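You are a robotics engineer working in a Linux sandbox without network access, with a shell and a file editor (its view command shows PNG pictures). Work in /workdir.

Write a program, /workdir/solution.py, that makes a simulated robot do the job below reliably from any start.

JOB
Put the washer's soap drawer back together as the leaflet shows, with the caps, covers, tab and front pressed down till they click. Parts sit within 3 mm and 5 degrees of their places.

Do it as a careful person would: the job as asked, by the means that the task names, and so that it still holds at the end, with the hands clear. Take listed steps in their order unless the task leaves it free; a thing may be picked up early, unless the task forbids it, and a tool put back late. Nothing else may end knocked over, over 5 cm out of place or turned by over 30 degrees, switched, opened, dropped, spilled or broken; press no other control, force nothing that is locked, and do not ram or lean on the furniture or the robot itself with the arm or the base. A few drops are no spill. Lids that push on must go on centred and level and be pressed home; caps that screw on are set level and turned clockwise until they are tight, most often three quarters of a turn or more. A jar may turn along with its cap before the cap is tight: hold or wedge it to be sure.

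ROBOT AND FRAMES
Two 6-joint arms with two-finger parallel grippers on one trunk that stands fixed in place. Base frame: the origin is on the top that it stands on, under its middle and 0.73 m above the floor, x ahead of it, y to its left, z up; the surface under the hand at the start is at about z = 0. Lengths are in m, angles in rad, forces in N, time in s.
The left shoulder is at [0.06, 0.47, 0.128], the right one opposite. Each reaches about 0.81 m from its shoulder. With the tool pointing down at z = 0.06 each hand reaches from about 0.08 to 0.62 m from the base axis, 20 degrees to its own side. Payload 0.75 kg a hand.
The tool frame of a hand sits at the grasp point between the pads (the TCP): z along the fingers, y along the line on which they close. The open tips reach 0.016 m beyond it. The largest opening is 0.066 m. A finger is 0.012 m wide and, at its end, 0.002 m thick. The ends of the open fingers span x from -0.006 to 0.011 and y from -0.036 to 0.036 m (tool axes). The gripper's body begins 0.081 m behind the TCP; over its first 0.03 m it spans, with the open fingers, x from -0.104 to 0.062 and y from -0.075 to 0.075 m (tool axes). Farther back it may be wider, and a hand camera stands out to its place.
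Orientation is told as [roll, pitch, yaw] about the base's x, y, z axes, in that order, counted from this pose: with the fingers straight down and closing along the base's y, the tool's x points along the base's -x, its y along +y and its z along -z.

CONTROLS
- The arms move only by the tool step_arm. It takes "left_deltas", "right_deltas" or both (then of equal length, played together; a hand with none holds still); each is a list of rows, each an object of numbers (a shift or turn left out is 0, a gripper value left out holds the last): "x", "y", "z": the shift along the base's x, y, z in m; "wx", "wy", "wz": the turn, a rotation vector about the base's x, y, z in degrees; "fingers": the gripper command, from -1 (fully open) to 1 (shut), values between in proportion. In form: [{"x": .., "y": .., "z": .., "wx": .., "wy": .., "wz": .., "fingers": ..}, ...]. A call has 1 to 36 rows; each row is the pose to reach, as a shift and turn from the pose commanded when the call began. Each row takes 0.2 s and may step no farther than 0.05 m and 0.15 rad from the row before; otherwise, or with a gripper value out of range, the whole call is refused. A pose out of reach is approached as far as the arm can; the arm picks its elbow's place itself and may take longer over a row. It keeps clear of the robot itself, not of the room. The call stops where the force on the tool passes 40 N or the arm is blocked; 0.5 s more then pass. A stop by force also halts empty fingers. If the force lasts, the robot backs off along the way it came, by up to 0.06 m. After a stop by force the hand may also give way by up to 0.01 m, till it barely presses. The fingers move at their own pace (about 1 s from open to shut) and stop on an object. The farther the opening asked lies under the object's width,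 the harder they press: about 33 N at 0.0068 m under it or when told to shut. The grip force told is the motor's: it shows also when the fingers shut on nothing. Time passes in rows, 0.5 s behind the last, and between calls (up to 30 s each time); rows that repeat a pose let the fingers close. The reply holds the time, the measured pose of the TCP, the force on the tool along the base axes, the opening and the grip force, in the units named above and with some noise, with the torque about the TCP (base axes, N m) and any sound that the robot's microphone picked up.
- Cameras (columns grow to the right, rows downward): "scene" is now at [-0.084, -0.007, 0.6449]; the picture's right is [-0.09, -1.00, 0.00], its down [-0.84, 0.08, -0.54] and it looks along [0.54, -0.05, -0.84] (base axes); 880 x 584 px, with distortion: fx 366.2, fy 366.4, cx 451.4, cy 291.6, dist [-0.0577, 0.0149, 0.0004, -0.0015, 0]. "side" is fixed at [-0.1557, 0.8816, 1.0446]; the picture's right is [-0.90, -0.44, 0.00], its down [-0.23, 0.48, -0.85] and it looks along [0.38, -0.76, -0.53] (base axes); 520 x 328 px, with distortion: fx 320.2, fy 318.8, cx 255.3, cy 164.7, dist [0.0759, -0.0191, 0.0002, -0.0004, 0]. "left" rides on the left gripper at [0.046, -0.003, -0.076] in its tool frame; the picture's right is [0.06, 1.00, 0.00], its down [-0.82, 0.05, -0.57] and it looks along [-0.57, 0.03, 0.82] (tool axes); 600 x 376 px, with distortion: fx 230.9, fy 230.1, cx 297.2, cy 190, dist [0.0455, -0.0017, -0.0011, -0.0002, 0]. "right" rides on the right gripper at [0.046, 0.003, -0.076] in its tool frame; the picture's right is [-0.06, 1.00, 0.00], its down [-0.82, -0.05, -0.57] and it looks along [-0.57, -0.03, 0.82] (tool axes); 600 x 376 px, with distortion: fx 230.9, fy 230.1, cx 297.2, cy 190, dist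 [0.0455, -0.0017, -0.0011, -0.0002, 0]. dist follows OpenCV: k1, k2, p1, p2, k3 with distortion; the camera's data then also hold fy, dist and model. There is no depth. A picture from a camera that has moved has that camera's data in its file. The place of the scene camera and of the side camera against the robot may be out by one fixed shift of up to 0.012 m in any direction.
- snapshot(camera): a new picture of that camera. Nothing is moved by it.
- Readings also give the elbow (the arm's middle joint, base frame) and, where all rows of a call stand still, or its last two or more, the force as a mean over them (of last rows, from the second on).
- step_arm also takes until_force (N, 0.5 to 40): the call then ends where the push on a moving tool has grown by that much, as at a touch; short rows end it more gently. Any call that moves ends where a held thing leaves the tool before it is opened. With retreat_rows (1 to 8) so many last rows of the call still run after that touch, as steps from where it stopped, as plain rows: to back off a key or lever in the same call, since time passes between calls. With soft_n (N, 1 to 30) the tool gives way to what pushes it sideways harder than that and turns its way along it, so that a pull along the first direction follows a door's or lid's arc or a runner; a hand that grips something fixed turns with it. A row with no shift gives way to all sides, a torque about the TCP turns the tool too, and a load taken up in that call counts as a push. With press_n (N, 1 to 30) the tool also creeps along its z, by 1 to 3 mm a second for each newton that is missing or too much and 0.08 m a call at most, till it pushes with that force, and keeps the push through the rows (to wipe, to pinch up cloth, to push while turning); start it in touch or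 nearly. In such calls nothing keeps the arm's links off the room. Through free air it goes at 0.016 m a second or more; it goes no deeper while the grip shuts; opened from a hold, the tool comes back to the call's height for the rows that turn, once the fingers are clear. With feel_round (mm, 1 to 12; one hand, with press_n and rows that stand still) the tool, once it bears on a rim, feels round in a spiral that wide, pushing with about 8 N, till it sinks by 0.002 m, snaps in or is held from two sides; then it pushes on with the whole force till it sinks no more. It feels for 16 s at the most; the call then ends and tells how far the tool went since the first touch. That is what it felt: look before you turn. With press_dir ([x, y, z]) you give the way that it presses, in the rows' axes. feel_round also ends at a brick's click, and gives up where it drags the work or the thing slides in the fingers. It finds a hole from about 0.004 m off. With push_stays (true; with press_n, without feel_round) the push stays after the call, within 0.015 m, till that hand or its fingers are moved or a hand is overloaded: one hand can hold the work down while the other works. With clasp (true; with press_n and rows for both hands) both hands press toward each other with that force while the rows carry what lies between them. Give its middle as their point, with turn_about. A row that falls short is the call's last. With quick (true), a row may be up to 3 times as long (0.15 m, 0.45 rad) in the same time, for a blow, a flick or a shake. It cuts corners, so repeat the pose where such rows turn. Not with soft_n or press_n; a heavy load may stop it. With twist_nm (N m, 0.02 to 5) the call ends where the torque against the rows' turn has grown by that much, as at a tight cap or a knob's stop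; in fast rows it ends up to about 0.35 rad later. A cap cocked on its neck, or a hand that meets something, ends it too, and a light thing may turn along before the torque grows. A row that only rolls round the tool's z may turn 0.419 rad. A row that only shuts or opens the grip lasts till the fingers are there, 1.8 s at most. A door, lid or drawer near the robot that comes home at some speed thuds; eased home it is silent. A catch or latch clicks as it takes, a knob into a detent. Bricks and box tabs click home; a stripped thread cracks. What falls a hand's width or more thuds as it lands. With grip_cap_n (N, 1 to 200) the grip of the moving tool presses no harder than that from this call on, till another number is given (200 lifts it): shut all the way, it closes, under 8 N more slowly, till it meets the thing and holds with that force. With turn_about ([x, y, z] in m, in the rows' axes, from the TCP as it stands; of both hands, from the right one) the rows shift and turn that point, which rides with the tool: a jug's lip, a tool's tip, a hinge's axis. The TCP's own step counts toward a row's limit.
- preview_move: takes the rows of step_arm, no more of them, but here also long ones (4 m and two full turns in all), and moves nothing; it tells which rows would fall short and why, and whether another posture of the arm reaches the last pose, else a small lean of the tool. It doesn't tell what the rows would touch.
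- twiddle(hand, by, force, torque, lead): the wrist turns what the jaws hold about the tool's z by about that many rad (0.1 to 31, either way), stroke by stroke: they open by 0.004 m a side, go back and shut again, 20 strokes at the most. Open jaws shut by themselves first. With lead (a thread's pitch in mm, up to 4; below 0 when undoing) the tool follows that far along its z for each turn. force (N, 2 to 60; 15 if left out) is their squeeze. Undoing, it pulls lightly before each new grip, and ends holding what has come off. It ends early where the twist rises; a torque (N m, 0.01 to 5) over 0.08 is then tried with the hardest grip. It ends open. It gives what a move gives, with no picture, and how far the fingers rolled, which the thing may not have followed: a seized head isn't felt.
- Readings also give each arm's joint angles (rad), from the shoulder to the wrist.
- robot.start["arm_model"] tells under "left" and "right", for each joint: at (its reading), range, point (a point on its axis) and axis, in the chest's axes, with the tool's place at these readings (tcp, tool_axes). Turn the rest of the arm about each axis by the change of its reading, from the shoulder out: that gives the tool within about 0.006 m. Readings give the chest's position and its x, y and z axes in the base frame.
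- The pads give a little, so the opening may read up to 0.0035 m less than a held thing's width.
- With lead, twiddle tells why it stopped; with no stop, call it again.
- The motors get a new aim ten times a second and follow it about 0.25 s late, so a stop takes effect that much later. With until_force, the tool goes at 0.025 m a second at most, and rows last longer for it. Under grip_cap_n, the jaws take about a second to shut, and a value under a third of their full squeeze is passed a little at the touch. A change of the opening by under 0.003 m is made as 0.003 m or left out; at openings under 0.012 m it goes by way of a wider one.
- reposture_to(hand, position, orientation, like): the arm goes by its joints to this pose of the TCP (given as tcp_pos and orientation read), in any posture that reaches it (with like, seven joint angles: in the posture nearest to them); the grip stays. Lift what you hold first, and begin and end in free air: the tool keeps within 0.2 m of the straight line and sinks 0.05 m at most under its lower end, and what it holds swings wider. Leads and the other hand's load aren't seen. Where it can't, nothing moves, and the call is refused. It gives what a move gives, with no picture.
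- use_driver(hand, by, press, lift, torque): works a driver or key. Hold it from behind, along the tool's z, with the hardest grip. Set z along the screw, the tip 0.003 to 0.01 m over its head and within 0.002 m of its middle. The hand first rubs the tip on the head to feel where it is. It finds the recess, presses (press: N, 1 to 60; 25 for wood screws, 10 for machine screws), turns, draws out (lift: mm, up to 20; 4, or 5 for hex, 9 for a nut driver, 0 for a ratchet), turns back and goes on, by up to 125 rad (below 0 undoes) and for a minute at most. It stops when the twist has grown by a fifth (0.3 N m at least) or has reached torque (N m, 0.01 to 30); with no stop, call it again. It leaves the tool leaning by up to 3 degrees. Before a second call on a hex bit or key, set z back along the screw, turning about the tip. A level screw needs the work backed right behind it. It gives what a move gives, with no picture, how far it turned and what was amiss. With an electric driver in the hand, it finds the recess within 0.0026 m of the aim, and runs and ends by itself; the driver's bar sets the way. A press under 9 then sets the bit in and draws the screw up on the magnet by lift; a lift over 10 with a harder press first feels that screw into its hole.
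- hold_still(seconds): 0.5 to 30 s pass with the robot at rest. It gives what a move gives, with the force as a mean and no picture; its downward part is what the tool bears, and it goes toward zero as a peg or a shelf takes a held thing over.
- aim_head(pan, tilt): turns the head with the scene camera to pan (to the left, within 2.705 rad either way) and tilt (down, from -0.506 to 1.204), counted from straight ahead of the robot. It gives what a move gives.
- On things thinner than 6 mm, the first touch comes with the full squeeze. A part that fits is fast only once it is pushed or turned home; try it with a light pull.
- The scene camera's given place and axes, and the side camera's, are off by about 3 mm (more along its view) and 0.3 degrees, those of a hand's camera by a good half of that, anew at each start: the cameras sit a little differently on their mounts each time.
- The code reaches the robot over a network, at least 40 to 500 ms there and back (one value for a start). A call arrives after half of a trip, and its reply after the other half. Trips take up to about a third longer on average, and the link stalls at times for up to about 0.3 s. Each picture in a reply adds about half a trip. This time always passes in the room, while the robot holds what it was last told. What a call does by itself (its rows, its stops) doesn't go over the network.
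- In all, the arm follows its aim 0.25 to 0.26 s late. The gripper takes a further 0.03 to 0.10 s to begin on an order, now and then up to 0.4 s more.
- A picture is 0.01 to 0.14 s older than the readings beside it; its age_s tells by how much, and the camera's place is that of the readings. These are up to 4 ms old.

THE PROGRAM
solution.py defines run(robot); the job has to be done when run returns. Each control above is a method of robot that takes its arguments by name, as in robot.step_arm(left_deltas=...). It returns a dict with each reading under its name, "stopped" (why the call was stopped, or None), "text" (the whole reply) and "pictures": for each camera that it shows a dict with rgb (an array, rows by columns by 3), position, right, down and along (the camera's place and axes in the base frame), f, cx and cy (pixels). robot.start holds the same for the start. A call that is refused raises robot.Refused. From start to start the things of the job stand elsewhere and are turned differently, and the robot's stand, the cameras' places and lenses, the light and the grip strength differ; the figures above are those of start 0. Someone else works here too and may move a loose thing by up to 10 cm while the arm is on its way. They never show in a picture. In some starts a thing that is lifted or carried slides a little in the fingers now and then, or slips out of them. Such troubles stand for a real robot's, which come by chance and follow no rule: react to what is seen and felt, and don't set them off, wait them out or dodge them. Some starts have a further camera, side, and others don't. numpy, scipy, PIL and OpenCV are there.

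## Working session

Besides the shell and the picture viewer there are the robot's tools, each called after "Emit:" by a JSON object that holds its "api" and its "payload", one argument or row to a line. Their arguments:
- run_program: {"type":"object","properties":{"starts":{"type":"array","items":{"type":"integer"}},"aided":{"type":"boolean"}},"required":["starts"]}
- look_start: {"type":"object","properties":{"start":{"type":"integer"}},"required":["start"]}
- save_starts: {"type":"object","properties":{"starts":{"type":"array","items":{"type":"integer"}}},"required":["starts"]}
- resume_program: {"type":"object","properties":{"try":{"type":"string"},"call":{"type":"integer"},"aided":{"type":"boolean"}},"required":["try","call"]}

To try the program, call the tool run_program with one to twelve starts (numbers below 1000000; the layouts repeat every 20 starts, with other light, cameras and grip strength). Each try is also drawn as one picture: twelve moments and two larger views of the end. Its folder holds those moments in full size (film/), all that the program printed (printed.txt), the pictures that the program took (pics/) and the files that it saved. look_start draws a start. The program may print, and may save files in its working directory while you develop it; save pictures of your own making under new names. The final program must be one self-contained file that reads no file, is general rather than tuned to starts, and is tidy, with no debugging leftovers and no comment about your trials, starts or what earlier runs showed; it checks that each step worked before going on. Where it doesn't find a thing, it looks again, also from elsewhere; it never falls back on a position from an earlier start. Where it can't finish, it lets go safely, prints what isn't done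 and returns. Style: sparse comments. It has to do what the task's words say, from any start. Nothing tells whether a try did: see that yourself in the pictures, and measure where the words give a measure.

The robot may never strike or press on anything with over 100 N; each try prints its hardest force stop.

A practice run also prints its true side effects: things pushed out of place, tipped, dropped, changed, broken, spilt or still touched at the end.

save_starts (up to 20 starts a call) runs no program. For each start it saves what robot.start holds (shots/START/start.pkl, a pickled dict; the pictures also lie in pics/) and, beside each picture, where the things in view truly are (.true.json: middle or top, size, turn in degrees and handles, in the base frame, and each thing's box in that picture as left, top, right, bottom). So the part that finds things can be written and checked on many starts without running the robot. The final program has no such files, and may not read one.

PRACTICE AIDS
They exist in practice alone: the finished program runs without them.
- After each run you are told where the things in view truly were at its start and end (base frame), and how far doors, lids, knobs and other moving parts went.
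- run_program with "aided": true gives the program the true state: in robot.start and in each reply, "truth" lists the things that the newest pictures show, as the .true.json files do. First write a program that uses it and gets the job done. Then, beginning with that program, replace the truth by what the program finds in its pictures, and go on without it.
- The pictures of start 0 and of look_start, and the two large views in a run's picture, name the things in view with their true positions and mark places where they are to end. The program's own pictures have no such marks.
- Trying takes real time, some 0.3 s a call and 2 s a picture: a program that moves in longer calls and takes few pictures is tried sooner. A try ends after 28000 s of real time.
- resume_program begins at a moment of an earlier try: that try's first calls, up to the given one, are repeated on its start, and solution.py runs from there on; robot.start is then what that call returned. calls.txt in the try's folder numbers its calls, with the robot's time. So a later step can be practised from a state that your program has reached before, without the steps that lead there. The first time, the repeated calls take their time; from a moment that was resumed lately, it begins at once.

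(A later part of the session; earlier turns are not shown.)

```bash
cd /workdir; ls -la dev dev/src; wc -l dev/src/*; cat dev/build.sh
```

```text
dev:
total 192
drwxr-xr-x 4 agent agent  4096 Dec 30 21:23 .
drwxr-xr-x 9 agent agent  4096 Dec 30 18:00 ..
-rw-r--r-- 1 agent agent 10756 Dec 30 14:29 arm3.pkl
-rw-r--r-- 1 agent agent  1873 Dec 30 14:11 base0.py
-rw-r--r-- 1 agent agent  3257 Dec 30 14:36 base1.py
-rwxr-xr-x 1 agent agent   293 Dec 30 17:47 build.sh
-rw-r--r-- 1 agent agent 11300 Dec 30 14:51 cams004.pkl
-rw-r--r-- 1 agent agent   600 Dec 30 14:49 cover_par.pkl
-rw-r--r-- 1 agent agent  5483 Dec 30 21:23 debug.py
-rw-r--r-- 1 agent agent  2079 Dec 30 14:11 e1.py
-rw-r--r-- 1 agent agent  1515 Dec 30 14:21 e2.py
-rw-r--r-- 1 agent agent  1072 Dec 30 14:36 e3.py
-rw-r--r-- 1 agent agent  1160 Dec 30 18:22 e4.py
-rw-r--r-- 1 agent agent   986 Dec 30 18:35 e5.py
-rw-r--r-- 1 agent agent   894 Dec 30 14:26 kin.py
-rw-r--r-- 1 agent agent  1352 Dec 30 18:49 lagdata.py
-rw-r--r-- 1 agent agent  1858 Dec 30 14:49 m_cover.py
-rw-r--r-- 1 agent agent  2710 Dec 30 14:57 m_right.py
-rw-r--r-- 1 agent agent  2911 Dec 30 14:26 m_tub.py
-rw-r--r-- 1 agent agent   467 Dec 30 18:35 show.py
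-rw-r--r-- 1 agent agent   420 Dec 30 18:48 show2.py
drwxr-xr-x 2 agent agent  4096 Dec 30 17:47 src
drwxr-xr-x 2 agent agent  4096 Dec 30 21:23 src_v1
-rw-r--r-- 1 agent agent   944 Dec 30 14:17 t1.py
-rw-r--r-- 1 agent agent  1667 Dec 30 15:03 t10.py
-rw-r--r-- 1 agent agent  1595 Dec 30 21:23 t11.py
-rw-r--r-- 1 agent agent  1301 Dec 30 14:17 t2.py
-rw-r--r-- 1 agent agent  1053 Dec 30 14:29 t3.py
-rw-r--r-- 1 agent agent   679 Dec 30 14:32 t4.py
-rw-r--r-- 1 agent agent  1318 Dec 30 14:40 t5.py
-rw-r--r-- 1 agent agent   580 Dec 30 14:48 t6.py
-rw-r--r-- 1 agent agent  1760 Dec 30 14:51 t7.py
-rw-r--r-- 1 agent agent   879 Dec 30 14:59 t8.py
-rw-r--r-- 1 agent agent  1025 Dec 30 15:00 t9.py
-rw-r--r-- 1 agent agent  4640 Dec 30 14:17 tools.py
-rw-r--r-- 1 agent agent   959 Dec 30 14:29 tub_par.pkl
-rw-r--r-- 1 agent agent 14279 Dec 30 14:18 vis.py
-rw-r--r-- 1 agent agent  1574 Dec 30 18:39 x1.py
-rw-r--r-- 1 agent agent  1748 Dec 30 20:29 x2.py

dev/src:
total 88
drwxr-xr-x 2 agent agent  4096 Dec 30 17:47 .
drwxr-xr-x 4 agent agent  4096 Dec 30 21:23 ..
-rw-r--r-- 1 agent agent  2227 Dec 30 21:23 1_geometry.py
-rw-r--r-- 1 agent agent  7562 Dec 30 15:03 2_shapes.py
-rw-r--r-- 1 agent agent 11117 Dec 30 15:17 3_pictures.py
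-rw-r--r-- 1 agent agent  4171 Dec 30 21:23 4_things.py
-rw-r--r-- 1 agent agent 10831 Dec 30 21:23 5_arms.py
-rw-r--r-- 1 agent agent 10126 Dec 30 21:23 6_world.py
-rw-r--r-- 1 agent agent  9859 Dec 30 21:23 7_plans.py
-rw-r--r-- 1 agent agent 10438 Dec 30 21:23 8_job.py
   99 dev/src/1_geometry.py
  138 dev/src/2_shapes.py
  220 dev/src/3_pictures.py
   81 dev/src/4_things.py
  213 dev/src/5_arms.py
  221 dev/src/6_world.py
  190 dev/src/7_plans.py
  233 dev/src/8_job.py
 1395 total
#!/bin/bash
# build.sh [extra.py ...] : development build; build.sh final : the program alone
cd /workdir/dev
if [ "$1" = final ]; then cat src/[1-9]_*.py > ../solution.py; else cat src/[1-9]_*.py debug.py "$@" > ../solution.py; fi
python3 -m py_compile ../solution.py && wc -l ../solution.py
```

```bash
cd /workdir/dev/src; cat 1_*.py 2_*.py
```

```text
"""Puts a washer's soap drawer together in the order of its leaflet.

Every part is found and tracked by fitting its edges in the pictures. One filter joins these fits and learns
how far the arms' readings are out. While one hand sets a part in, the other hand's camera watches from the side.
"""
import itertools
import re

import cv2
import numpy as np
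from scipy.linalg import block_diag
from scipy.spatial.transform import Rotation

MM, DEG = 0.001, np.pi / 180
X, Y, Z = np.eye(3)


class Trouble(Exception):
    """A step did not work out."""


# ---------------------------------------------------------------- poses

def pose(p=(0, 0, 0), R=np.eye(3)):
    T = np.eye(4)
    T[:3, :3], T[:3, 3] = R, p
    return T


def inv(T):
    return pose(-T[:3, :3].T @ T[:3, 3], T[:3, :3].T)


def skew(v):
    return np.array([[0, -v[2], v[1]], [v[2], 0, -v[0]], [-v[1], v[0], 0]])


def turn(v):
    angle = np.sqrt(np.dot(v, v)) + 1e-12
    K = skew(v) / angle
    return np.eye(3) + np.sin(angle) * K + (1 - np.cos(angle)) * K @ K


def turn_of(R):
    return Rotation.from_matrix(R[:3, :3]).as_rotvec()


def twist(d):
    return pose(d[:3], turn(d[3:6]))


def twist_of(T):
    return np.r_[T[:3, 3], turn_of(T)]


def adjoint(T):
    R = T[:3, :3]
    return np.block([[R, skew(T[:3, 3]) @ R], [np.zeros((3, 3)), R]])


def apply(T, P):
    return np.asarray(P) @ T[:3, :3].T + T[:3, 3]


def norm(v):
    return np.linalg.norm(v, axis=-1)


def unit(v):
    return v / (norm(v)[..., None] + 1e-12)


def shifted(T, d):
    return pose(T[:3, 3] + d, T[:3, :3])


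def yaw_of(T):
    return np.arctan2(T[1, 0] - T[0, 1], T[0, 0] + T[1, 1])


def angle_between(a, b):
    return np.arccos(np.clip(unit(a) @ unit(b), -1, 1))


def righting(a, b):
    """The least turn that takes direction a to direction b."""
    return turn(unit(np.cross(a, b)) * angle_between(a, b))


def variances(shift, angle):
    return np.diag(np.r_[np.ones(3) * shift * MM, np.ones(3) * angle * DEG] ** 2)


def spread(T, pivot, shift, angle):
    """Covariance, in the axes of pose T, of shifts (mm) along and turns (degrees) about the base's axes at pivot."""
    M = adjoint(inv(T) @ pose(pivot))
    return M @ variances(shift, angle) @ M.T


# ---------------------------------------------------------------- shapes

class Shape:
    """Boxes (x0, x1, y0, y1, z0, z1, bevel), upright rods (x, y, radius, z0, z1, bevel) and holes, in mm.

    hue is (angle, half width, least saturation) for a coloured thing; a grey one has at most the saturation tint.
    Edges below floor or within a circle of corners are too unsharp to be used.
    """

    def __init__(self, boxes=(), rods=(), holes=(), step=2.5, hue=None, tint=0.3, pale=False, floor=-1, corners=()):
        self.boxes = np.array(boxes, float).reshape(-1, 7) * MM
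        self.rods = np.array(rods, float).reshape(-1, 6) * MM
        self.hue, self.tint, self.pale, self.step = hue, tint, pale, step * MM
        rows = [self.box_edges(b) for b in self.boxes]
        for x, y, r, z0, z1, bevel in self.rods:
            rows += [self.ring(x, y, r, z1, bevel, 1, 1), self.ring(x, y, r, z0, bevel, -1, 1)]
        E = np.vstack(rows)
        self.points = E[:, :3]
        self.centre = (self.points.min(0) + self.points.max(0)) / 2
        self.size = np.ptp(self.points, axis=0)
        aside = 0.3 * MM * (E[:, 3:6] - E[:, 6:9])
        keep = (self.distance(E[:, :3] + aside) > 0) & (self.distance(E[:, :3] - aside) > 0) & (E[:, 2] > floor * MM)
        for x, y, r in corners:
            keep &= norm(E[:, :2] / MM - (x, y)) > r
        self.edges = np.vstack([E[keep]] + [self.ring(x * MM, 0, r * MM, z * MM, 0, 1, -1) for x, r, z in holes])
        self.is_hole = np.arange(len(self.edges)) >= keep.sum()

    def box_edges(self, b):
        """Rows of point, the normals of its two faces, and bevel."""
        span, rows = b[:6].reshape(3, 2), []
        for (d, i, j), si, sj in itertools.product(((0, 2, 1), (1, 2, 0), (2, 0, 1)), (0, 1), (0, 1)):
            length = span[d, 1] - span[d, 0] - 2 * b[6]
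            n = max(1, int(length / self.step))
            E = np.zeros((n, 10))
            E[:, d] = span[d, 0] + b[6] + (np.arange(n) + 0.5) / n * length
            E[:, i], E[:, j] = span[i, si], span[j, sj]
            E[:, 3 + i], E[:, 6 + j], E[:, 9] = 2 * si - 1, 2 * sj - 1, b[6]
            rows.append(E)
        return np.vstack(rows)

    def ring(self, x, y, r, z, bevel, up, out):
        a = np.linspace(0, 2 * np.pi, max(16, int(2 * np.pi * r / self.step)), endpoint=False)
        E = np.zeros((len(a), 10))
        E[:, 0], E[:, 1], E[:, 2] = x + r * np.cos(a), y + r * np.sin(a), z
        E[:, 5], E[:, 6], E[:, 7], E[:, 9] = up, out * np.cos(a), out * np.sin(a), bevel
        return E

    def distance(self, P):
        """How far points are outside the shape; below zero inside."""
        b, c, P = self.boxes, self.rods, P[:, None]
        boxes = np.maximum(b[:, 0:6:2] - P, P - b[:, 1:6:2])
        rods = np.stack([norm(P[..., :2] - c[:, :2]) - c[:, 2], np.maximum(c[:, 3] - P[..., 2], P[..., 2] - c[:, 4])], 2)
        return np.hstack([norm(np.maximum(d, 0)) + np.minimum(d.max(2), 0) for d in (boxes, rods)]).min(1)

    def hides(self, eye, P, grow):
        """Which of the points P lie behind the shape, seen from eye."""
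        d = P - eye
        d = np.where(abs(d) < 1e-9, 1e-9, d)
        g = grow - self.boxes[:, 6:] * 0.3 * (grow < 0)
        t0, t1 = (self.boxes[:, 0:6:2] - g - eye) / d[:, None], (self.boxes[:, 1:6:2] + g - eye) / d[:, None]
        near, far = np.minimum(t0, t1).max(2), np.maximum(t0, t1).min(2)
        hit = ((near < far) & (near < 1) & (far > 0)).any(1)
        for x, y, r, z0, z1, bevel in self.rods:
            g = grow - bevel * 0.3 * (grow < 0)
            e = eye[:2] - (x, y)
            a, b = (d[:, :2] ** 2).sum(1), d[:, :2] @ e
            root = b * b - a * (e @ e - (r + g) ** 2)
            s = np.sqrt(np.maximum(root, 0))
            t0, t1 = (z0 - g - eye[2]) / d[:, 2], (z1 + g - eye[2]) / d[:, 2]
            near, far = np.maximum((-b - s) / a, np.minimum(t0, t1)), np.minimum((s - b) / a, np.maximum(t0, t1))
            hit |= (root > 0) & (near < far) & (near < 1) & (far > 0)
        return hit

    def contour(self, eye, thin=1):
        """The edge points seen from eye, their directions and outward normals, and which are outline or top."""
        E, hole = self.edges[::thin], self.is_hole[::thin]
        P, A, B, r = E[:, :3], E[:, 3:6], E[:, 6:9], E[:, 9:]
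        D, V = np.cross(A, B), unit(eye - P)
        sees_a, sees_b = (A * V).sum(1) > 0, (B * V).sum(1) > 0
        outline = sees_a != sees_b
        N = unit(np.cross(D, V))
        N *= np.sign((N * np.where(outline[:, None], A + B, B)).sum(1))[:, None]
        Q = P + r * (np.where(outline[:, None], N, (A + B) * np.sqrt(0.5)) - A - B)
        sharp = outline | sees_a & (r[:, 0] < 1.05 * MM)
        rows = [(Q, D, N, outline, sees_a & (A[:, 2] > 0.5), hole, sharp)]
        for (x, y, radius, z0, z1, bevel), side in itertools.product(self.rods, (-1, 1)):
            e = eye[:2] - (x, y)
            a = np.arctan2(e[1], e[0]) + side * np.arccos(radius / max(norm(e), radius))
            z = np.linspace(z0 + bevel, z1 - bevel, 14)[1:-1:thin]
            n, yes = np.tile([np.cos(a), np.sin(a), 0], (len(z), 1)), np.ones(len(z), bool)
            rows.append((n * radius + (x, y, 0) + np.outer(z, Z), n * 0 + Z, n, yes, ~yes, ~yes,
                         yes & (norm(e) > 1.5 * radius)))
        Q, D, N, outline, top, hole, ok = (np.concatenate(c) for c in zip(*rows))
        ok[ok] = ~self.hides(eye, Q[ok], -0.15 * MM)
        Q, D, N, outline, top, hole = (c[ok] for c in (Q, D, N, outline, top, hole))
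        if self.hue:
            outline &= hole | ~self.hides(eye, 3 * (Q + 1.2 * MM * N) - 2 * eye, -0.15 * MM)
        return Q, D, N, outline, top


def tube(x0, x1, y0, y1, z0, z1, wall, bevel=0.0):
    return [(x0, x0 + wall, y0, y1, z0, z1, bevel), (x1 - wall, x1, y0, y1, z0, z1, bevel),
            (x0, x1, y0, y0 + wall, z0, z1, bevel), (x0, x1, y1 - wall, y1, z0, z1, bevel)]


def tub_shape():
    boxes = tube(-104, 116, -92, 92, 0, 58, 2.8) + tube(53.8, 82.8, -11.5, 11.5, 0, 54.6, 3)
    boxes += [(-103, 115, -91, 91, 0, 3, 0), (-2.9, 0, -30, 30, 0, 57.8, 0), (27.1, 30, -91, -30, 0, 57.8, 0)]
    for side, slot in ((1, 58.15), (-1, 81.25)):
        boxes += [(-103, 115, *sorted((side * 28.75, side * 31.65)), 0, 57.9, 0)]
        boxes += tube(-116, -102.2, *sorted((side * 41.6, side * 68.6)), 0, 46.2, 2)
        for x, (y0, y1) in itertools.product((slot - 5.4, slot + 2.8), ((30, 36.6), (84.3, 91))):
            boxes += [(x, x + 2.6, *sorted((side * y0, side * y1)), 0, 52.8, 0.3)]
    boxes += [(-4.6, -1.8, y0, y1, 0, 30, 0.3) for y0, y1 in ((30, 36.6), (84.3, 91))]
    rods = [(x, y, 4.5, 0, 41, 1.5) for x, y in POSTS]
    return Shape(boxes, rods, pale=True, floor=12, corners=[(x, y, 6) for x in (-102, 116) for y in (-92, 92)])


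def cover_shape(length, hue):
    x = length / 2
    boxes = [(-x, x, -29.5, 29.5, 8, 10, 0), (2 - x, x - 2, -27.5, 27.5, 0, 8.5, 0), (-3, 25, -6, 6, 6, 26, 2)]
    return Shape(boxes, holes=[(25 - x, 15, 10)], hue=hue)


def cup_shape():
    boxes = tube(-47.5, 47.5, -28, 28, 0, 44, 2.6, 0.8) + [(35.5, 47.5, -13, 13, 30, 74, 2), (-46, 46, -27, 27, 0, 2, 0)]
    return Shape(boxes, [(-12.1, 0, 4, 0, 34, 0.8)], floor=4, corners=[(x, y, 6) for x in (-47, 47) for y in (-28, 28)])


def panel_shape():
    boxes = [(-12.1, 1.9, -100, 100, 0, 82, 3), (-12.5, -11, -60, 60, 13, 33, 0)]
    boxes += [box for y in (-65, 45) for box in ((1, 12, y, y + 20, 52, 58, 0.5), (7, 12, y, y + 20, 26, 57, 0.5))]
    return Shape(boxes, step=3, tint=0.55)


POSTS = ((-29.6, 0), (0.45, -60.4))
```

```bash
cd /workdir/dev/src; cat 3_*.py 4_*.py 5_*.py
```

```text
# ---------------------------------------------------------------- pictures

def camera_pose(picture):
    u, _, vt = np.linalg.svd(np.array([picture["right"], picture["down"], picture["along"]]).T)
    return pose(picture["position"], u @ vt)


class View:
    """A picture taken from pose T; free marks the pixels that the hands do not cover."""

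    def __init__(self, picture, T, balance=1.0):
        self.T = T
        self.image = cv2.GaussianBlur(np.float32(picture["rgb"] * balance), (0, 0), 0.6)
        self.f = np.array([picture["f"], picture.get("fy", picture["f"])])
        self.c = np.array([picture["cx"], picture["cy"]])
        self.dist = np.array(picture.get("dist", [0] * 5), float)
        self.free = np.zeros(self.image.shape[:2], np.uint8)
        self.free[4:-4, 4:-4] = 1

    def project(self, P):
        """The pixels of points given in the camera's axes."""
        z = np.maximum(P[..., 2], 0.005)
        x, y = P[..., 0] / z, P[..., 1] / z
        k1, k2, p1, p2, _ = self.dist.tolist()
        r = np.minimum(x * x + y * y, 3.0)
        k = 1 + r * (k1 + k2 * r) + 2 * (p1 * y + p2 * x)
        return np.stack([x * k + p2 * r, y * k + p1 * r], -1) * self.f + self.c

    def pixels(self, P):
        return self.project(apply(inv(self.T), P))

    def on_plane(self, uv, z):
        K = np.array([[self.f[0], 0, self.c[0]], [0, self.f[1], self.c[1]], [0, 0, 1]])
        xy = cv2.undistortPoints(np.array(uv, float).reshape(-1, 1, 2), K, self.dist).reshape(-1, 2)
        d = np.c_[xy, np.ones(len(xy))] @ self.T[:3, :3].T
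        return self.T[:3, 3] + d * ((z - self.T[2, 3]) / np.minimum(d[:, 2], -1e-3))[:, None]

    def index(self, uv):
        h, w = self.free.shape
        return np.clip(uv[..., 1] + 0.5, 0, h - 1).astype(int), np.clip(uv[..., 0] + 0.5, 0, w - 1).astype(int)

    def sees(self, uv):
        return self.free[self.index(uv)] > 0

    def sample(self, uv):
        uv = np.float32(uv)
        return cv2.remap(self.image, uv[..., 0], uv[..., 1], cv2.INTER_LINEAR, borderMode=cv2.BORDER_REPLICATE)

    def cover(self, P):
        """Takes the hull of the points P out of use."""
        P = apply(inv(self.T), P)
        if (P[:, 2] > 0.01).sum() > 2:
            hull = cv2.convexHull(np.int32(np.clip(self.project(P[P[:, 2] > 0.01]), -5000, 5000)))
            cv2.fillConvexPoly(self.free, hull, 0)
            cv2.polylines(self.free, [hull], True, 0, 6)


def colour_match(rgb, shape):
    """How well colours suit a shape, from 0 to 1."""
    hsv = cv2.cvtColor(np.ascontiguousarray(rgb, np.float32), cv2.COLOR_RGB2HSV)
    if not shape.hue:
        return np.clip((shape.tint - hsv[..., 1]) / 0.1, 0, 1)
    angle, width, least = shape.hue
    off = abs((hsv[..., 0] - angle + 180) % 360 - 180)
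    return np.clip((width - off) / 10 + 0.5, 0, 1) * np.clip((hsv[..., 1] - least) / 0.12 + 0.5, 0, 1)


def edge_candidates(view, shape, uv, n, outline, top, reach, most=5):
    """Places and strengths of the likeliest edges along each normal n."""
    s = np.arange(-reach - 3, reach + 3.01, 0.5)
    line, side = uv[:, None] + s[:, None] * n[:, None], n[:, None, ::-1] * (1, -1)
    c = (view.sample(line) + view.sample(line + side) + view.sample(line - side)) / 3
    step = c[:, 7:-5] - c[:, 5:-7]
    g = norm(step) / np.sqrt(3)
    w = g / (g + 4 + 0.05 * c[:, 6:-6].mean(2))
    m = colour_match(c, shape)
    if shape.hue:
        inner, outer = np.maximum(m[:, 2:-10], m[:, :-12]), np.minimum(m[:, 10:-2], m[:, 12:])
        w *= inner * np.where(outline[:, None], 1 - 0.75 * outer, 0.7 * outer)
    else:
        w *= m[:, 3:-9] * np.where(shape.pale & top[:, None] & (step.sum(2) > 0), 0.25, 1)
    a, b, e = g[:, :-2], g[:, 1:-1], g[:, 2:]
    w = w[:, 1:-1] * ((b > a) & (b >= e))
    at = s[7:-7] + 0.25 * (a - e) / np.minimum(a - 2 * b + e, -1e-6)
    best = np.argsort(-w, axis=1)[:, :most]
    at, w = np.take_along_axis(at, best, 1), np.take_along_axis(w, best, 1)
    at = np.where(w > 0, at, 0)
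    return at, w ** 2 * view.sees(uv[:, None] + at[..., None] * n[:, None])


def trace(view, shape, T, others=(), thin=1):
    """A shape's visible edge points: pixels, normals, outline and top flags, and how they move with its pose."""
    C = inv(view.T) @ T
    Q, D, N, outline, top = shape.contour(inv(C)[:3, 3], thin)
    P = apply(C, Q)
    uv = view.project(P)
    ok = view.sees(uv) & (P[:, 2] > 0.02)
    for other, place in others:
        O = inv(place) @ view.T
        ok[ok] = ~other.hides(O[:3, 3], apply(O, P[ok] * 0.98), 0.7 * MM)
    Q, D, N, outline, top, P, uv = (a[ok] for a in (Q, D, N, outline, top, P, uv))
    G = np.stack([view.project(P + 1e-5 * axis) - uv for axis in C[:3, :3].T], 2) / 1e-5
    n = unit(np.einsum("nij,nj->ni", G, D))[:, ::-1] * (1, -1)
    J = np.einsum("ni,nij->nj", n, G)
    sign = np.sign((J * N).sum(1))[:, None]
    return uv, n * sign, outline, top, np.c_[J * sign, np.cross(Q, J * sign), outline | top]


def settle(J, at, w, info, offset, d, widths):
    """Soft assignment of edges under a shrinking window, from several seeds d at once."""
    JJ = (J[:, :, None] * J[:, None]).reshape(len(J), -1)
    for width in widths:
        r = np.float32(at - (d @ J.T)[..., None])
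        p = w * np.exp(r * r * np.float32(-0.5 / width ** 2))
        total = p.sum(2)
        scale = 0.15 / width ** 2 / (total + 0.08)
        H = ((total * scale) @ JJ).reshape(-1, *info.shape) + info
        d = d + np.linalg.solve(H, (((p * r).sum(2) * scale) @ J - (d + offset) @ info)[..., None])[..., 0]
    support = 0.15 * np.log1p(total / 0.08).sum(1)
    return d, support, support - 0.5 * ((d + offset) @ info * (d + offset)).sum(1), H


class Fit:
    """A pose with its covariance, the number and share of edge points found, and their support."""

    def __init__(self, T, cov=None, count=0, share=0.0, support=0.0, score=-np.inf):
        self.T, self.cov, self.count, self.share, self.support, self.score = T, cov, count, share, support, score


def fit(view, shape, T0, cov, others=()):
    """The pose near T0 (covariance cov, in its own axes) at which a shape best suits the picture.

    A seventh unknown lets all edges swell or shrink with the camera's blur.
    """
    cov = block_diag(cov, 0.3 ** 2)
    info, best, starts = np.linalg.inv(cov), Fit(T0), [T0]
    uv, n, outline, top, J = trace(view, shape, T0, others, 1 + len(shape.edges) // 700)
    if len(J) < 8:
        return best
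    reach = int(min(40, 3 * np.sqrt(np.percentile((J @ cov * J).sum(1), 80))))
    if reach > 5:
        at, w = edge_candidates(view, shape, uv, n, outline, top, reach)
        d = np.random.default_rng(0).normal(size=(20 + 2 * reach, 7)) @ np.linalg.cholesky(cov).T
        d *= np.minimum(1, 0.8 * reach / np.percentile(abs(d @ J.T), 80, axis=1))[:, None]
        d[0] = 0
        d, _, score, _ = settle(J, at, w, info, 0, d, np.repeat([min(5, reach / 3), min(4, reach / 3), 2.5, 2, 1.5, 1.2], 2))
        picks = []
        for e in d[np.argsort(-score)]:
            if len(picks) < 3 and all(np.sqrt(np.mean((J @ (e - p)) ** 2)) > 1.5 for p in picks):
                picks.append(e)
        starts = [T0 @ twist(e) for e in picks]
    for T in starts:
        for span, widths in ((6, [2.5, 2, 2, 1.5, 1.5, 1, 1]), (3, [1, 1, 0.7, 0.7, 0.7])):
            uv, n, outline, top, J = trace(view, shape, T, others)
            if len(J) < 8:
                break
            at, w = edge_candidates(view, shape, uv, n, outline, top, span)
            d, support, score, H = settle(J, at, w, info, np.r_[twist_of(inv(T0) @ T), 0], np.zeros((1, 7)), widths)
            T = T @ twist(d[0])
        else:
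            found = ((abs(at - (J @ d[0])[:, None]) < 1.0) & (w > 0.1)).any(1)
            share = found[outline].sum() / max(outline.sum(), 8) if shape.hue else found.mean()
            if score[0] > best.score:
                best = Fit(T, np.linalg.inv(H[0])[:6, :6], found.sum(), share, support[0], score[0])
    return best


def edge_maps(view, shape, match, slack):
    """For eight directions, how strong an edge lies near each pixel."""
    image = match[..., None] * 100 if shape.hue else view.image
    gx, gy = (cv2.Sobel(image, cv2.CV_32F, *d).reshape(image.shape) / 4 for d in ((1, 0), (0, 1)))
    xx, yy, xy = (gx * gx).mean(2), (gy * gy).mean(2), (gx * gy).mean(2)
    g, direction = np.sqrt(xx + yy), np.arctan2(2 * xy, xx - yy)
    strength = g / (g + (40 if shape.hue else 6 + 0.08 * image.mean(2))) * view.free
    maps = [cv2.dilate(strength * np.float32(np.cos(direction - k * np.pi / 4).clip(0) ** 2), np.ones((3, 3)))
            for k in range(8)]
    return np.array([cv2.GaussianBlur(m, (0, 0), slack) for m in maps])


def search(view, shape, rests, allowed, most=6):
    """Likely poses of a shape, resting in one of the given turns anywhere that allowed(points) lets it."""
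    match = colour_match(view.image, shape)
    body = cv2.erode(np.uint8(match > 0.5) & view.free, np.ones((3, 3)))
    pixels = np.argwhere(body)[:, ::-1]
    length = max(shape.size)
    cell = np.clip(length / 35, 0.003, 0.008)
    found, maps = [], None
    for rest in rests if len(pixels) else ():
        height = np.ptp(shape.points @ rest[2]) / 2 + 0.004
        spots = view.on_plane(pixels, height)
        spots = np.unique(np.round(spots[allowed(spots), :2] / cell), axis=0) * cell
        spots = np.c_[spots, np.full(len(spots), height)]
        if not len(spots):
            continue
        far = norm(spots.mean(0) - view.T[:3, 3])
        if maps is None:
            maps = edge_maps(view, shape, match, 0.5 * cell * view.f[0] / far)
        tiles = np.unique(np.floor(spots / (0.25 * far)), axis=0, return_inverse=True)[1].ravel()
        radius = np.hypot(*((shape.points - shape.centre) @ rest[:2].T).T).max()
        for yaw in np.linspace(0, 2 * np.pi, int(np.clip(np.pi * radius / cell, 16, 72)), endpoint=False):
            R = turn(yaw * Z) @ rest
            for tile in range(tiles.max() + 1):
                here = spots[tiles == tile]
                eye = (view.T[:3, 3] - here.mean(0)) @ R + shape.centre
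                Q, D, _, outline, _ = shape.contour(eye, 1 + len(shape.edges) // 250)
                Q, D = ((a[outline] if shape.hue else a) @ R.T for a in (Q - shape.centre, D))
                along = view.pixels(here.mean(0) + Q + MM * D) - view.pixels(here.mean(0) + Q)
                bins = np.round(np.arctan2(along[:, 0], -along[:, 1]) / (np.pi / 8)).astype(int) % 8
                at = view.index(view.pixels(here[:, None] + Q))
                score = maps[(bins, *at)].sum(1) / np.sqrt(view.free[at].sum(1) + 0.3 * len(Q) + 1) / np.sqrt(len(Q) + 1)
                found += [(score[i], pose(here[i] - R @ shape.centre, R)) for i in np.argsort(-score)[:2]]
    picks, probes = [], shape.centre + (np.eye(3) - 1 / 3) * shape.size * (1 if len(shape.boxes) else Z)
    for _, T in sorted(found, key=lambda f: -f[0]):
        if all(norm(apply(T, probes) - apply(other, probes)).max() > 2.5 * cell for other in picks):
            picks.append(T)
            if len(picks) == most:
                break
    return picks


# ---------------------------------------------------------------- things

UPRIGHT = np.eye(3)


def tipped(axis, *degrees):
    return [turn(a * DEG * axis) for a in degrees]


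class Thing:
    """A shape with its ways of lying and, once found, its pose T: in the base frame, or in that of its holder.

    spins counts the turns about its z that look alike. A part has a seat (mm) in its host and begins to enter it at
    the height travel above that. It has grips (point, closing axis, width, cost) and points to be pressed on.
    """

    def __init__(self, name, shape, rests=(UPRIGHT,), spins=1, host=None, seat=(0, 0, 0), travel=0, grips=(),
                 presses=(), stands=True):
        self.name, self.shape, self.rests, self.spins, self.host, self.stands = name, shape, rests, spins, host, stands
        self.seat, self.travel = pose(np.array(seat) * MM), travel * MM
        self.grips = [(np.array(point) * MM, axis, width * MM, cost) for point, axis, width, cost in grips]
        self.presses = np.array(presses).reshape(-1, 3) * MM
        self.round = not len(shape.boxes)
        self.T = self.holder = self.span = None
        self.last_seen, self.top_known, self.home = np.array([0.35, 0, 0]), False, False

    def place(self):
        return self.holder.place() @ self.T if self.holder else self.T

    def goal(self):
        return self.host.place() @ self.seat

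    def middle(self):
        return apply(self.place(), self.shape.centre)

    def spun(self, T):
        return [T @ pose(R=turn(2 * np.pi * k / self.spins * Z)) for k in range(self.spins)]

    def misfit(self, T, goal):
        """How far (m) and by what angle the poses T and goal differ, spins aside."""
        angle = angle_between(T[:3, 2], goal[:3, 2]) if self.round else min(norm(turn_of(inv(T) @ G)) for G in self.spun(goal))
        return norm(apply(T, self.shape.centre) - apply(goal, self.shape.centre)), angle


def cap(name, radius, height, hue, host, seat, travel):
    grips = [((0, 0, height - 13), Y, 2 * radius, 0)]
    return Thing(name, Shape(rods=[(0, 0, radius, 0, height, 1.5)], hue=hue, step=2), [UPRIGHT] + tipped(Y, 90), 24,
                 host, seat, travel, grips, [(0, 0, height)])


def cover(name, length, hue, tub, y):
    return Thing(name, cover_shape(length, hue), host=tub, seat=(length / 2 - 102, y, 50.7), travel=7.3,
                 grips=[((9, 0, 17), Y, 12, 0)], presses=[(4, 0, 26)])


def gate(name, tub, x, y):
    shape = Shape([(-2, 2, -28, 28, 0, 52, 0), (-6, 6, -12, 12, 51, 72, 1.5)], hue=(266, 24, 0.25))
    return Thing(name, shape, [UPRIGHT] + tipped(Y, 86), 2, tub, (x, y, 3), 55,
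                 [((0, 0, 61), X, 12, 0), ((0, 0, 63), Y, 24, 1)], stands=False)


def make_things():
    """The tub, the leaflet, and the parts step by step."""
    tub = Thing("tub", tub_shape())
    leaflet = Thing("leaflet", Shape([(0, 3, -210, 210, 0, 306, 0)], step=8, pale=True), tipped(Y, 29))
    cup = Thing("liquid cup", cup_shape(), [UPRIGHT] + tipped(X, 90, -90), 1, tub, (-52.9, 60.4, 3), 55,
                [((41.5, 0, 62), Y, 26, 0), ((41.5, 0, 62), X, 12, 1)])
    tab_shape = Shape([(-21, 21, -14, 14, 14, 28, 2.5), (-11, 11, -8, 8, 0, 15, 0.5)], hue=(24, 14, 0.62), step=2)
    tab = Thing("release tab", tab_shape, [UPRIGHT] + tipped(X, 90, 180), 2, tub, (68.3, 0, 40.6), 14,
                [((0, 0, 20), Y, 28, 0), ((0, 0, 20), X, 42, 1)], [(0, 0, 28)])
    panel = Thing("front panel", panel_shape(), tipped(Y, 0, 90, -90, 20, -20, 40, -40, 65, -65), 1, tub, (-118.5, 0, 0), 22,
                  [((-5.1, 0, 70), X, 14, 0)], [(-5.1, 0, 82)])
    teal, yellow, blue, green = (180, 16, 0.25), (50, 14, 0.35), (210, 16, 0.42), (125, 35, 0.25)
    steps = [[cap(f"long cap ({column})", 10, 42, teal, tub, (*post, 6), 35) for column, post in zip(("bleach", "softener"), POSTS)],
             [cover("softener cover", 130, blue, tub, -60.4), cover("bleach cover", 100, green, tub, 0)],
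             [gate("right gate", tub, 81.25, -60.4), gate("left gate", tub, 58.15, 60.4), cup],
             [tab, cap("short cap", 9, 36, yellow, cup, (-12.1, 0, 5), 29)],
             [panel]]
    return tub, leaflet, steps


# ---------------------------------------------------------------- arms

JOINTS = [0, 1, 3, 4, 5, 6]
DOWN = np.diag([-1.0, 1, -1])
OPEN = 0.066
PLAY = np.array([5, 10, 7, 3, 3, 5]) * 0.001  # how far friction lets each joint trail its aim
TOUCH = 8  # N; friction alone reads less
PAD = np.array([2.5, 0, 11.5]) * MM
TIP = np.array([2.5, 0, 15.5]) * MM
# A finger's cross-sections: x from and to, y from and to (beyond half the opening), at z.
BLADE = np.array([(-3, 8, 0, 2.5, 15.5), (-13, 22, 4, 19.5, -42)]) * MM
ROOT = np.array([(-13, 24, 5, 42, -54), (-15, 24, 5, 42, -70)]) * MM
BODY = np.array([(-104, 62, -75, 75, -81), (-104, 62, -75, 75, -111)]) * MM
LENS = np.array([(36, 62, -13, 13, -70), (36, 62, -13, 13, -81)]) * MM


def tapered(sections, levels, across):
    """Points on the solid between two cross-sections."""
    return np.array([(x, y, z) for x0, x1, y0, y1, z in np.linspace(*sections, levels)
                     for x in np.linspace(x0, x1, across[0]) for y in np.linspace(y0, y1, across[1])])


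FINGER_POINTS = tapered(BLADE, 13, (3, 2)), tapered(ROOT, 2, (2, 3))
BODY_POINTS = tapered(BODY, 2, (6, 6)), tapered(LENS, 2, (2, 2))


def hand_solids(width):
    fingers = [(P + width / 2 * Y) * (1, side, 1) for side in (1, -1) for P in FINGER_POINTS]
    return fingers + list(BODY_POINTS)


def pointing(p, yaw, tilt=0.0):
    """A tool pose whose fingers lean out toward yaw."""
    return pose(p, turn(yaw * Z) @ turn(-tilt * Y) @ DOWN)


class Arm:
    """Moves a hand to true poses, allowing for its readings' errors and for the play that friction leaves."""

    def __init__(self, robot, name, side):
        self.robot, self.name, self.side = robot, name, side
        start, model = robot.start, robot.start["arm_model"][name]
        chest = np.array(start["chest position"])
        self.at, self.limits = np.array(model["at"])[JOINTS], np.array(model["range"])[JOINTS]
        self.axes, self.pivots = unit(np.array(model["axis"], float)[JOINTS]), np.array(model["point"])[JOINTS] + chest
        u, _, vt = np.linalg.svd(np.array(model["tool_axes"]).T)
        self.home = pose(np.array(model["tcp"]) + chest, u @ vt)
        self.shoulder = self.pivots[1]
        self.errors, self.span = np.zeros(18), None  # of the joints, of the camera's mount, and the tool's sway
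        self.read(start)
        self.command = self.forward(self.q)[0]
        self.mount = inv(self.command) @ camera_pose(start["pictures"][name])
        self.seen_at, self.balance, self.held, self.stopped, self.clicks = self.q, None, None, None, 0
        self.sag, self.lead = np.array([0, 4, -10, -3, 2, 4]) * 0.001, np.zeros(6)
        self.rest = pointing((0.33, side * 0.47, 0.19), 0)

    def read(self, reply):
        R = Rotation.from_euler("xyz", reply[f"{self.name}_orientation"]).as_matrix() @ DOWN
        self.q = self.inverse(pose(reply[f"{self.name}_tcp_pos"], R), np.array(reply[f"{self.name}_joint angles"])[JOINTS])
        self.width = reply[f"{self.name}_gripper_width"]
        self.force = np.array(reply[f"{self.name}_contact_force"])

    def forward(self, q):
        """The tool's pose, its Jacobian and the joints' places."""
        T, axes, pivots = np.eye(4), [], []
        for axis, pivot, angle in zip(self.axes, self.pivots, q - self.at):
            axes.append(T[:3, :3] @ axis)
            pivots.append(apply(T, pivot))
            R = turn(axis * angle)
            T = T @ pose(pivot - R @ pivot, R)
        T, axes, pivots = T @ self.home, np.array(axes), np.array(pivots)
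        return T, np.vstack([np.cross(axes, T[:3, 3] - pivots).T, axes.T]), pivots

    def inverse(self, T, q):
        for _ in range(30):
            F, J, _ = self.forward(q)
            miss = np.r_[T[:3, 3] - F[:3, 3], turn_of(T[:3, :3] @ F[:3, :3].T)]
            step = np.linalg.solve(J.T @ J + 1e-7 * np.eye(6), J.T @ miss)
            q = q + step / max(1, abs(step).max() / 0.5)
            if abs(step).max() < 1e-3:
                break
        return q

    def tool(self):
        return self.forward(self.q + self.errors[:6])[0] @ twist(self.errors[12:])

    place = tool

    def camera(self):
        return self.tool() @ self.mount @ twist(self.errors[6:12])

    def joints_for(self, T, near):
        return self.inverse(T @ inv(twist(self.errors[12:])), near + self.errors[:6]) - self.errors[:6]

    def stretch(self, T):
        return norm(apply(T, -0.2 * Z) - self.shoulder)

    def heading(self, T):
        """The tool's yaw, counted the way round that its wrist can turn, and the direction that the arm points in."""
        out = apply(T, -0.2 * Z) - self.shoulder
        ahead = np.arctan2(out[1], out[0])
        yaw = yaw_of(righting(T[:3, 2], -Z) @ T[:3, :3] @ DOWN)
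        return ahead + (yaw - ahead + np.pi) % (2 * np.pi) - np.pi, ahead

    def between(self, A, B, shares):
        """Poses on the way from A to B, drawn in where they would be out of reach."""
        a, b, poses = self.heading(A)[0], self.heading(B)[0], []
        for s in shares:
            R = righting(-Z, A[:3, 2] * (1 - s) + B[:3, 2] * s) @ turn((a + (b - a) * s) * Z) @ DOWN
            T = pose(A[:3, 3] * (1 - s) + B[:3, 3] * s, R)
            out = apply(T, -0.2 * Z) - self.shoulder
            excess = norm(out[:2]) - np.sqrt(max(0.59 ** 2 - out[2] ** 2, 0))
            poses.append(shifted(T, -max(excess, 0) * unit(out * (1, 1, 0))))
        return poses

    def can_reach(self, T):
        yaw, ahead = self.heading(T)
        if not 0.24 < self.stretch(T) < 0.584 or abs(yaw - ahead) > 2.8:
            return False
        q = self.at
        for step in self.between(self.home, T, (0.25, 0.5, 0.75, 1)):
            q = self.joints_for(step, q)
        return bool(np.all((q > self.limits[:, 0] + 0.12) & (q < self.limits[:, 1] - 0.12))) and q[4] > 0.25

    def spheres(self, T):
        """Middles and radii of balls round the hand, wrist and forearm with the tool at T."""
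        hand = apply(T, np.vstack(hand_solids(OPEN))[::2])
        wrist = apply(T, -0.2 * Z)
        links = np.vstack([np.linspace(apply(T, -0.12 * Z), wrist, 3), np.linspace(wrist, self.shoulder + 0.3 * Z, 12)])
        return np.vstack([hand, links]), np.r_[np.full(len(hand), 0.008), np.full(len(links), 0.045)]

    def send(self, commands, width=None):
        """Plays commanded poses, in as many calls as they need."""
        poses = [self.command]
        for T in commands:
            A = poses[-1]
            d, w = T[:3, 3] - A[:3, 3], turn_of(T[:3, :3] @ A[:3, :3].T)
            n = int(max(norm(d) / 0.048, norm(w) / 0.145)) + 1
            poses += [pose(A[:3, 3] + d * k / n, turn(w * k / n) @ A[:3, :3]) for k in range(1, n + 1)]
        grip = {} if width is None else {"fingers": float(np.clip(1 - 2 * width / OPEN, -1, 1))}
        for first in range(1, len(poses), 36):
            batch, A = poses[first:first + 36], self.command
            steps = [np.r_[T[:3, 3] - A[:3, 3], turn_of(T[:3, :3] @ A[:3, :3].T) / DEG].round(7).tolist() for T in batch]
            rows = [dict(zip(("x", "y", "z", "wx", "wy", "wz"), step), **grip) for step in steps]
            reply = self.robot.step_arm(**{f"{self.name}_deltas": rows})
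            self.read(reply)
            self.command, self.stopped = batch[-1], reply["stopped"]
            self.clicks += bool(re.search(r"heard:.*(snap|click)", reply["text"]))
            if self.stopped:
                self.command = self.forward(self.q)[0]
                break

    def follow(self, poses, width=None):
        """Leads each joint by its play through the poses, and learns how far the joints sag."""
        q, commands = self.q, []
        for T in poses:
            last, q = q, self.joints_for(T, q)
            self.lead = np.clip(self.lead + (q - last) / 0.003, -1, 1)
            commands.append(self.forward(q + self.sag + self.lead * PLAY)[0])
        self.send(commands + commands[-1:], width)
        self.check_free()
        self.sag += 0.4 * np.clip(q - self.q, -0.01, 0.01)

    def check_free(self):
        if self.stopped or self.force[2] > TOUCH or norm(self.force) > 2 * TOUCH:
            raise Trouble(f"the {self.name} hand was stopped on its way")

    def line(self, A, B, step=0.04):
        turning = abs(self.heading(B)[0] - self.heading(A)[0]) + angle_between(A[:3, 2], B[:3, 2])
        n = int(1.25 * max(norm(B[:3, 3] - A[:3, 3]) / step, turning / 0.125) + 1.9)
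        s = np.linspace(0, 1, n + 1)[1:]
        return self.between(A, B, s - 0.25 * np.sin(2 * np.pi * s) / (2 * np.pi) * (1 + 2 * (step < 0.02)))

    def move(self, T, width=None, step=0.04):
        self.follow(self.line(self.tool(), T, step), width)

    def slide(self, d, step=0.008):
        """Shifts the command without turning it, which disturbs the joints least."""
        n = int(norm(d) / step) + 1
        self.send([shifted(self.command, d * min(k / n, 1)) for k in range(1, n + 2)])

    def settle(self, T, tolerance, point=PAD, way=None):
        """Brings a point of the tool to where the pose T has it, always arriving from the same side and along way."""
        way = T[:3, 2] if way is None else way
        side = np.cross(Z, T[:3, 3] - self.shoulder)
        side *= 0.016 * np.copysign(1, side @ way if abs(side @ way) > 0.05 else self.lead[0])
        for gain in (1, 1, 0.8, 0.6, 0.5, 0.5, 0.5):
            now = self.tool()
            miss, askew = apply(T, point) - apply(now, point), turn_of(T[:3, :3] @ now[:3, :3].T)
            if norm(miss - 0.65 * way * (miss @ way)) < tolerance and norm(askew) < 0.008 + 8 * tolerance:
                return
            askew *= gain * (norm(askew) > 0.007)
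            aim = pose(self.command[:3, 3] + gain * miss - np.cross(askew, now[:3, :3] @ point), turn(askew) @ self.command[:3, :3])
            run_up = zip((1, 1, 0.6, 0.25, 0, 0, 0, 0), (1, 1, 0.75, 0.5, 0.3, 0.1, 0, 0))
            self.send([shifted(aim, -a * side - b * 0.010 * way) for a, b in run_up])
            self.check_free()

    def push(self, way, length, force):
        """Goes along way until it has gone the length, bears with the force or hears a click, and eases off."""
        begun, clicks, sent, gone = self.tool()[:3, 3], self.clicks, 0, 0
        while gone < length - 0.001 and -self.force @ way < force and sent - gone < 0.004 + force * MM:
            step = 0.005 if sent - gone > 0.003 or not sent else np.clip(length - gone, 0.004, 0.01)
            self.slide(step * way, 0.004)
            sent, gone = sent + step, (self.tool()[:3, 3] - begun) @ way
            if self.stopped or self.clicks > clicks:
                break
        if sent - gone > 0.004 and not self.stopped:
            self.slide((gone - sent) * way)

    def set_fingers(self, width):
        self.send([self.command] * (int(abs(width - self.width) / OPEN * 5) + 2), width)
```

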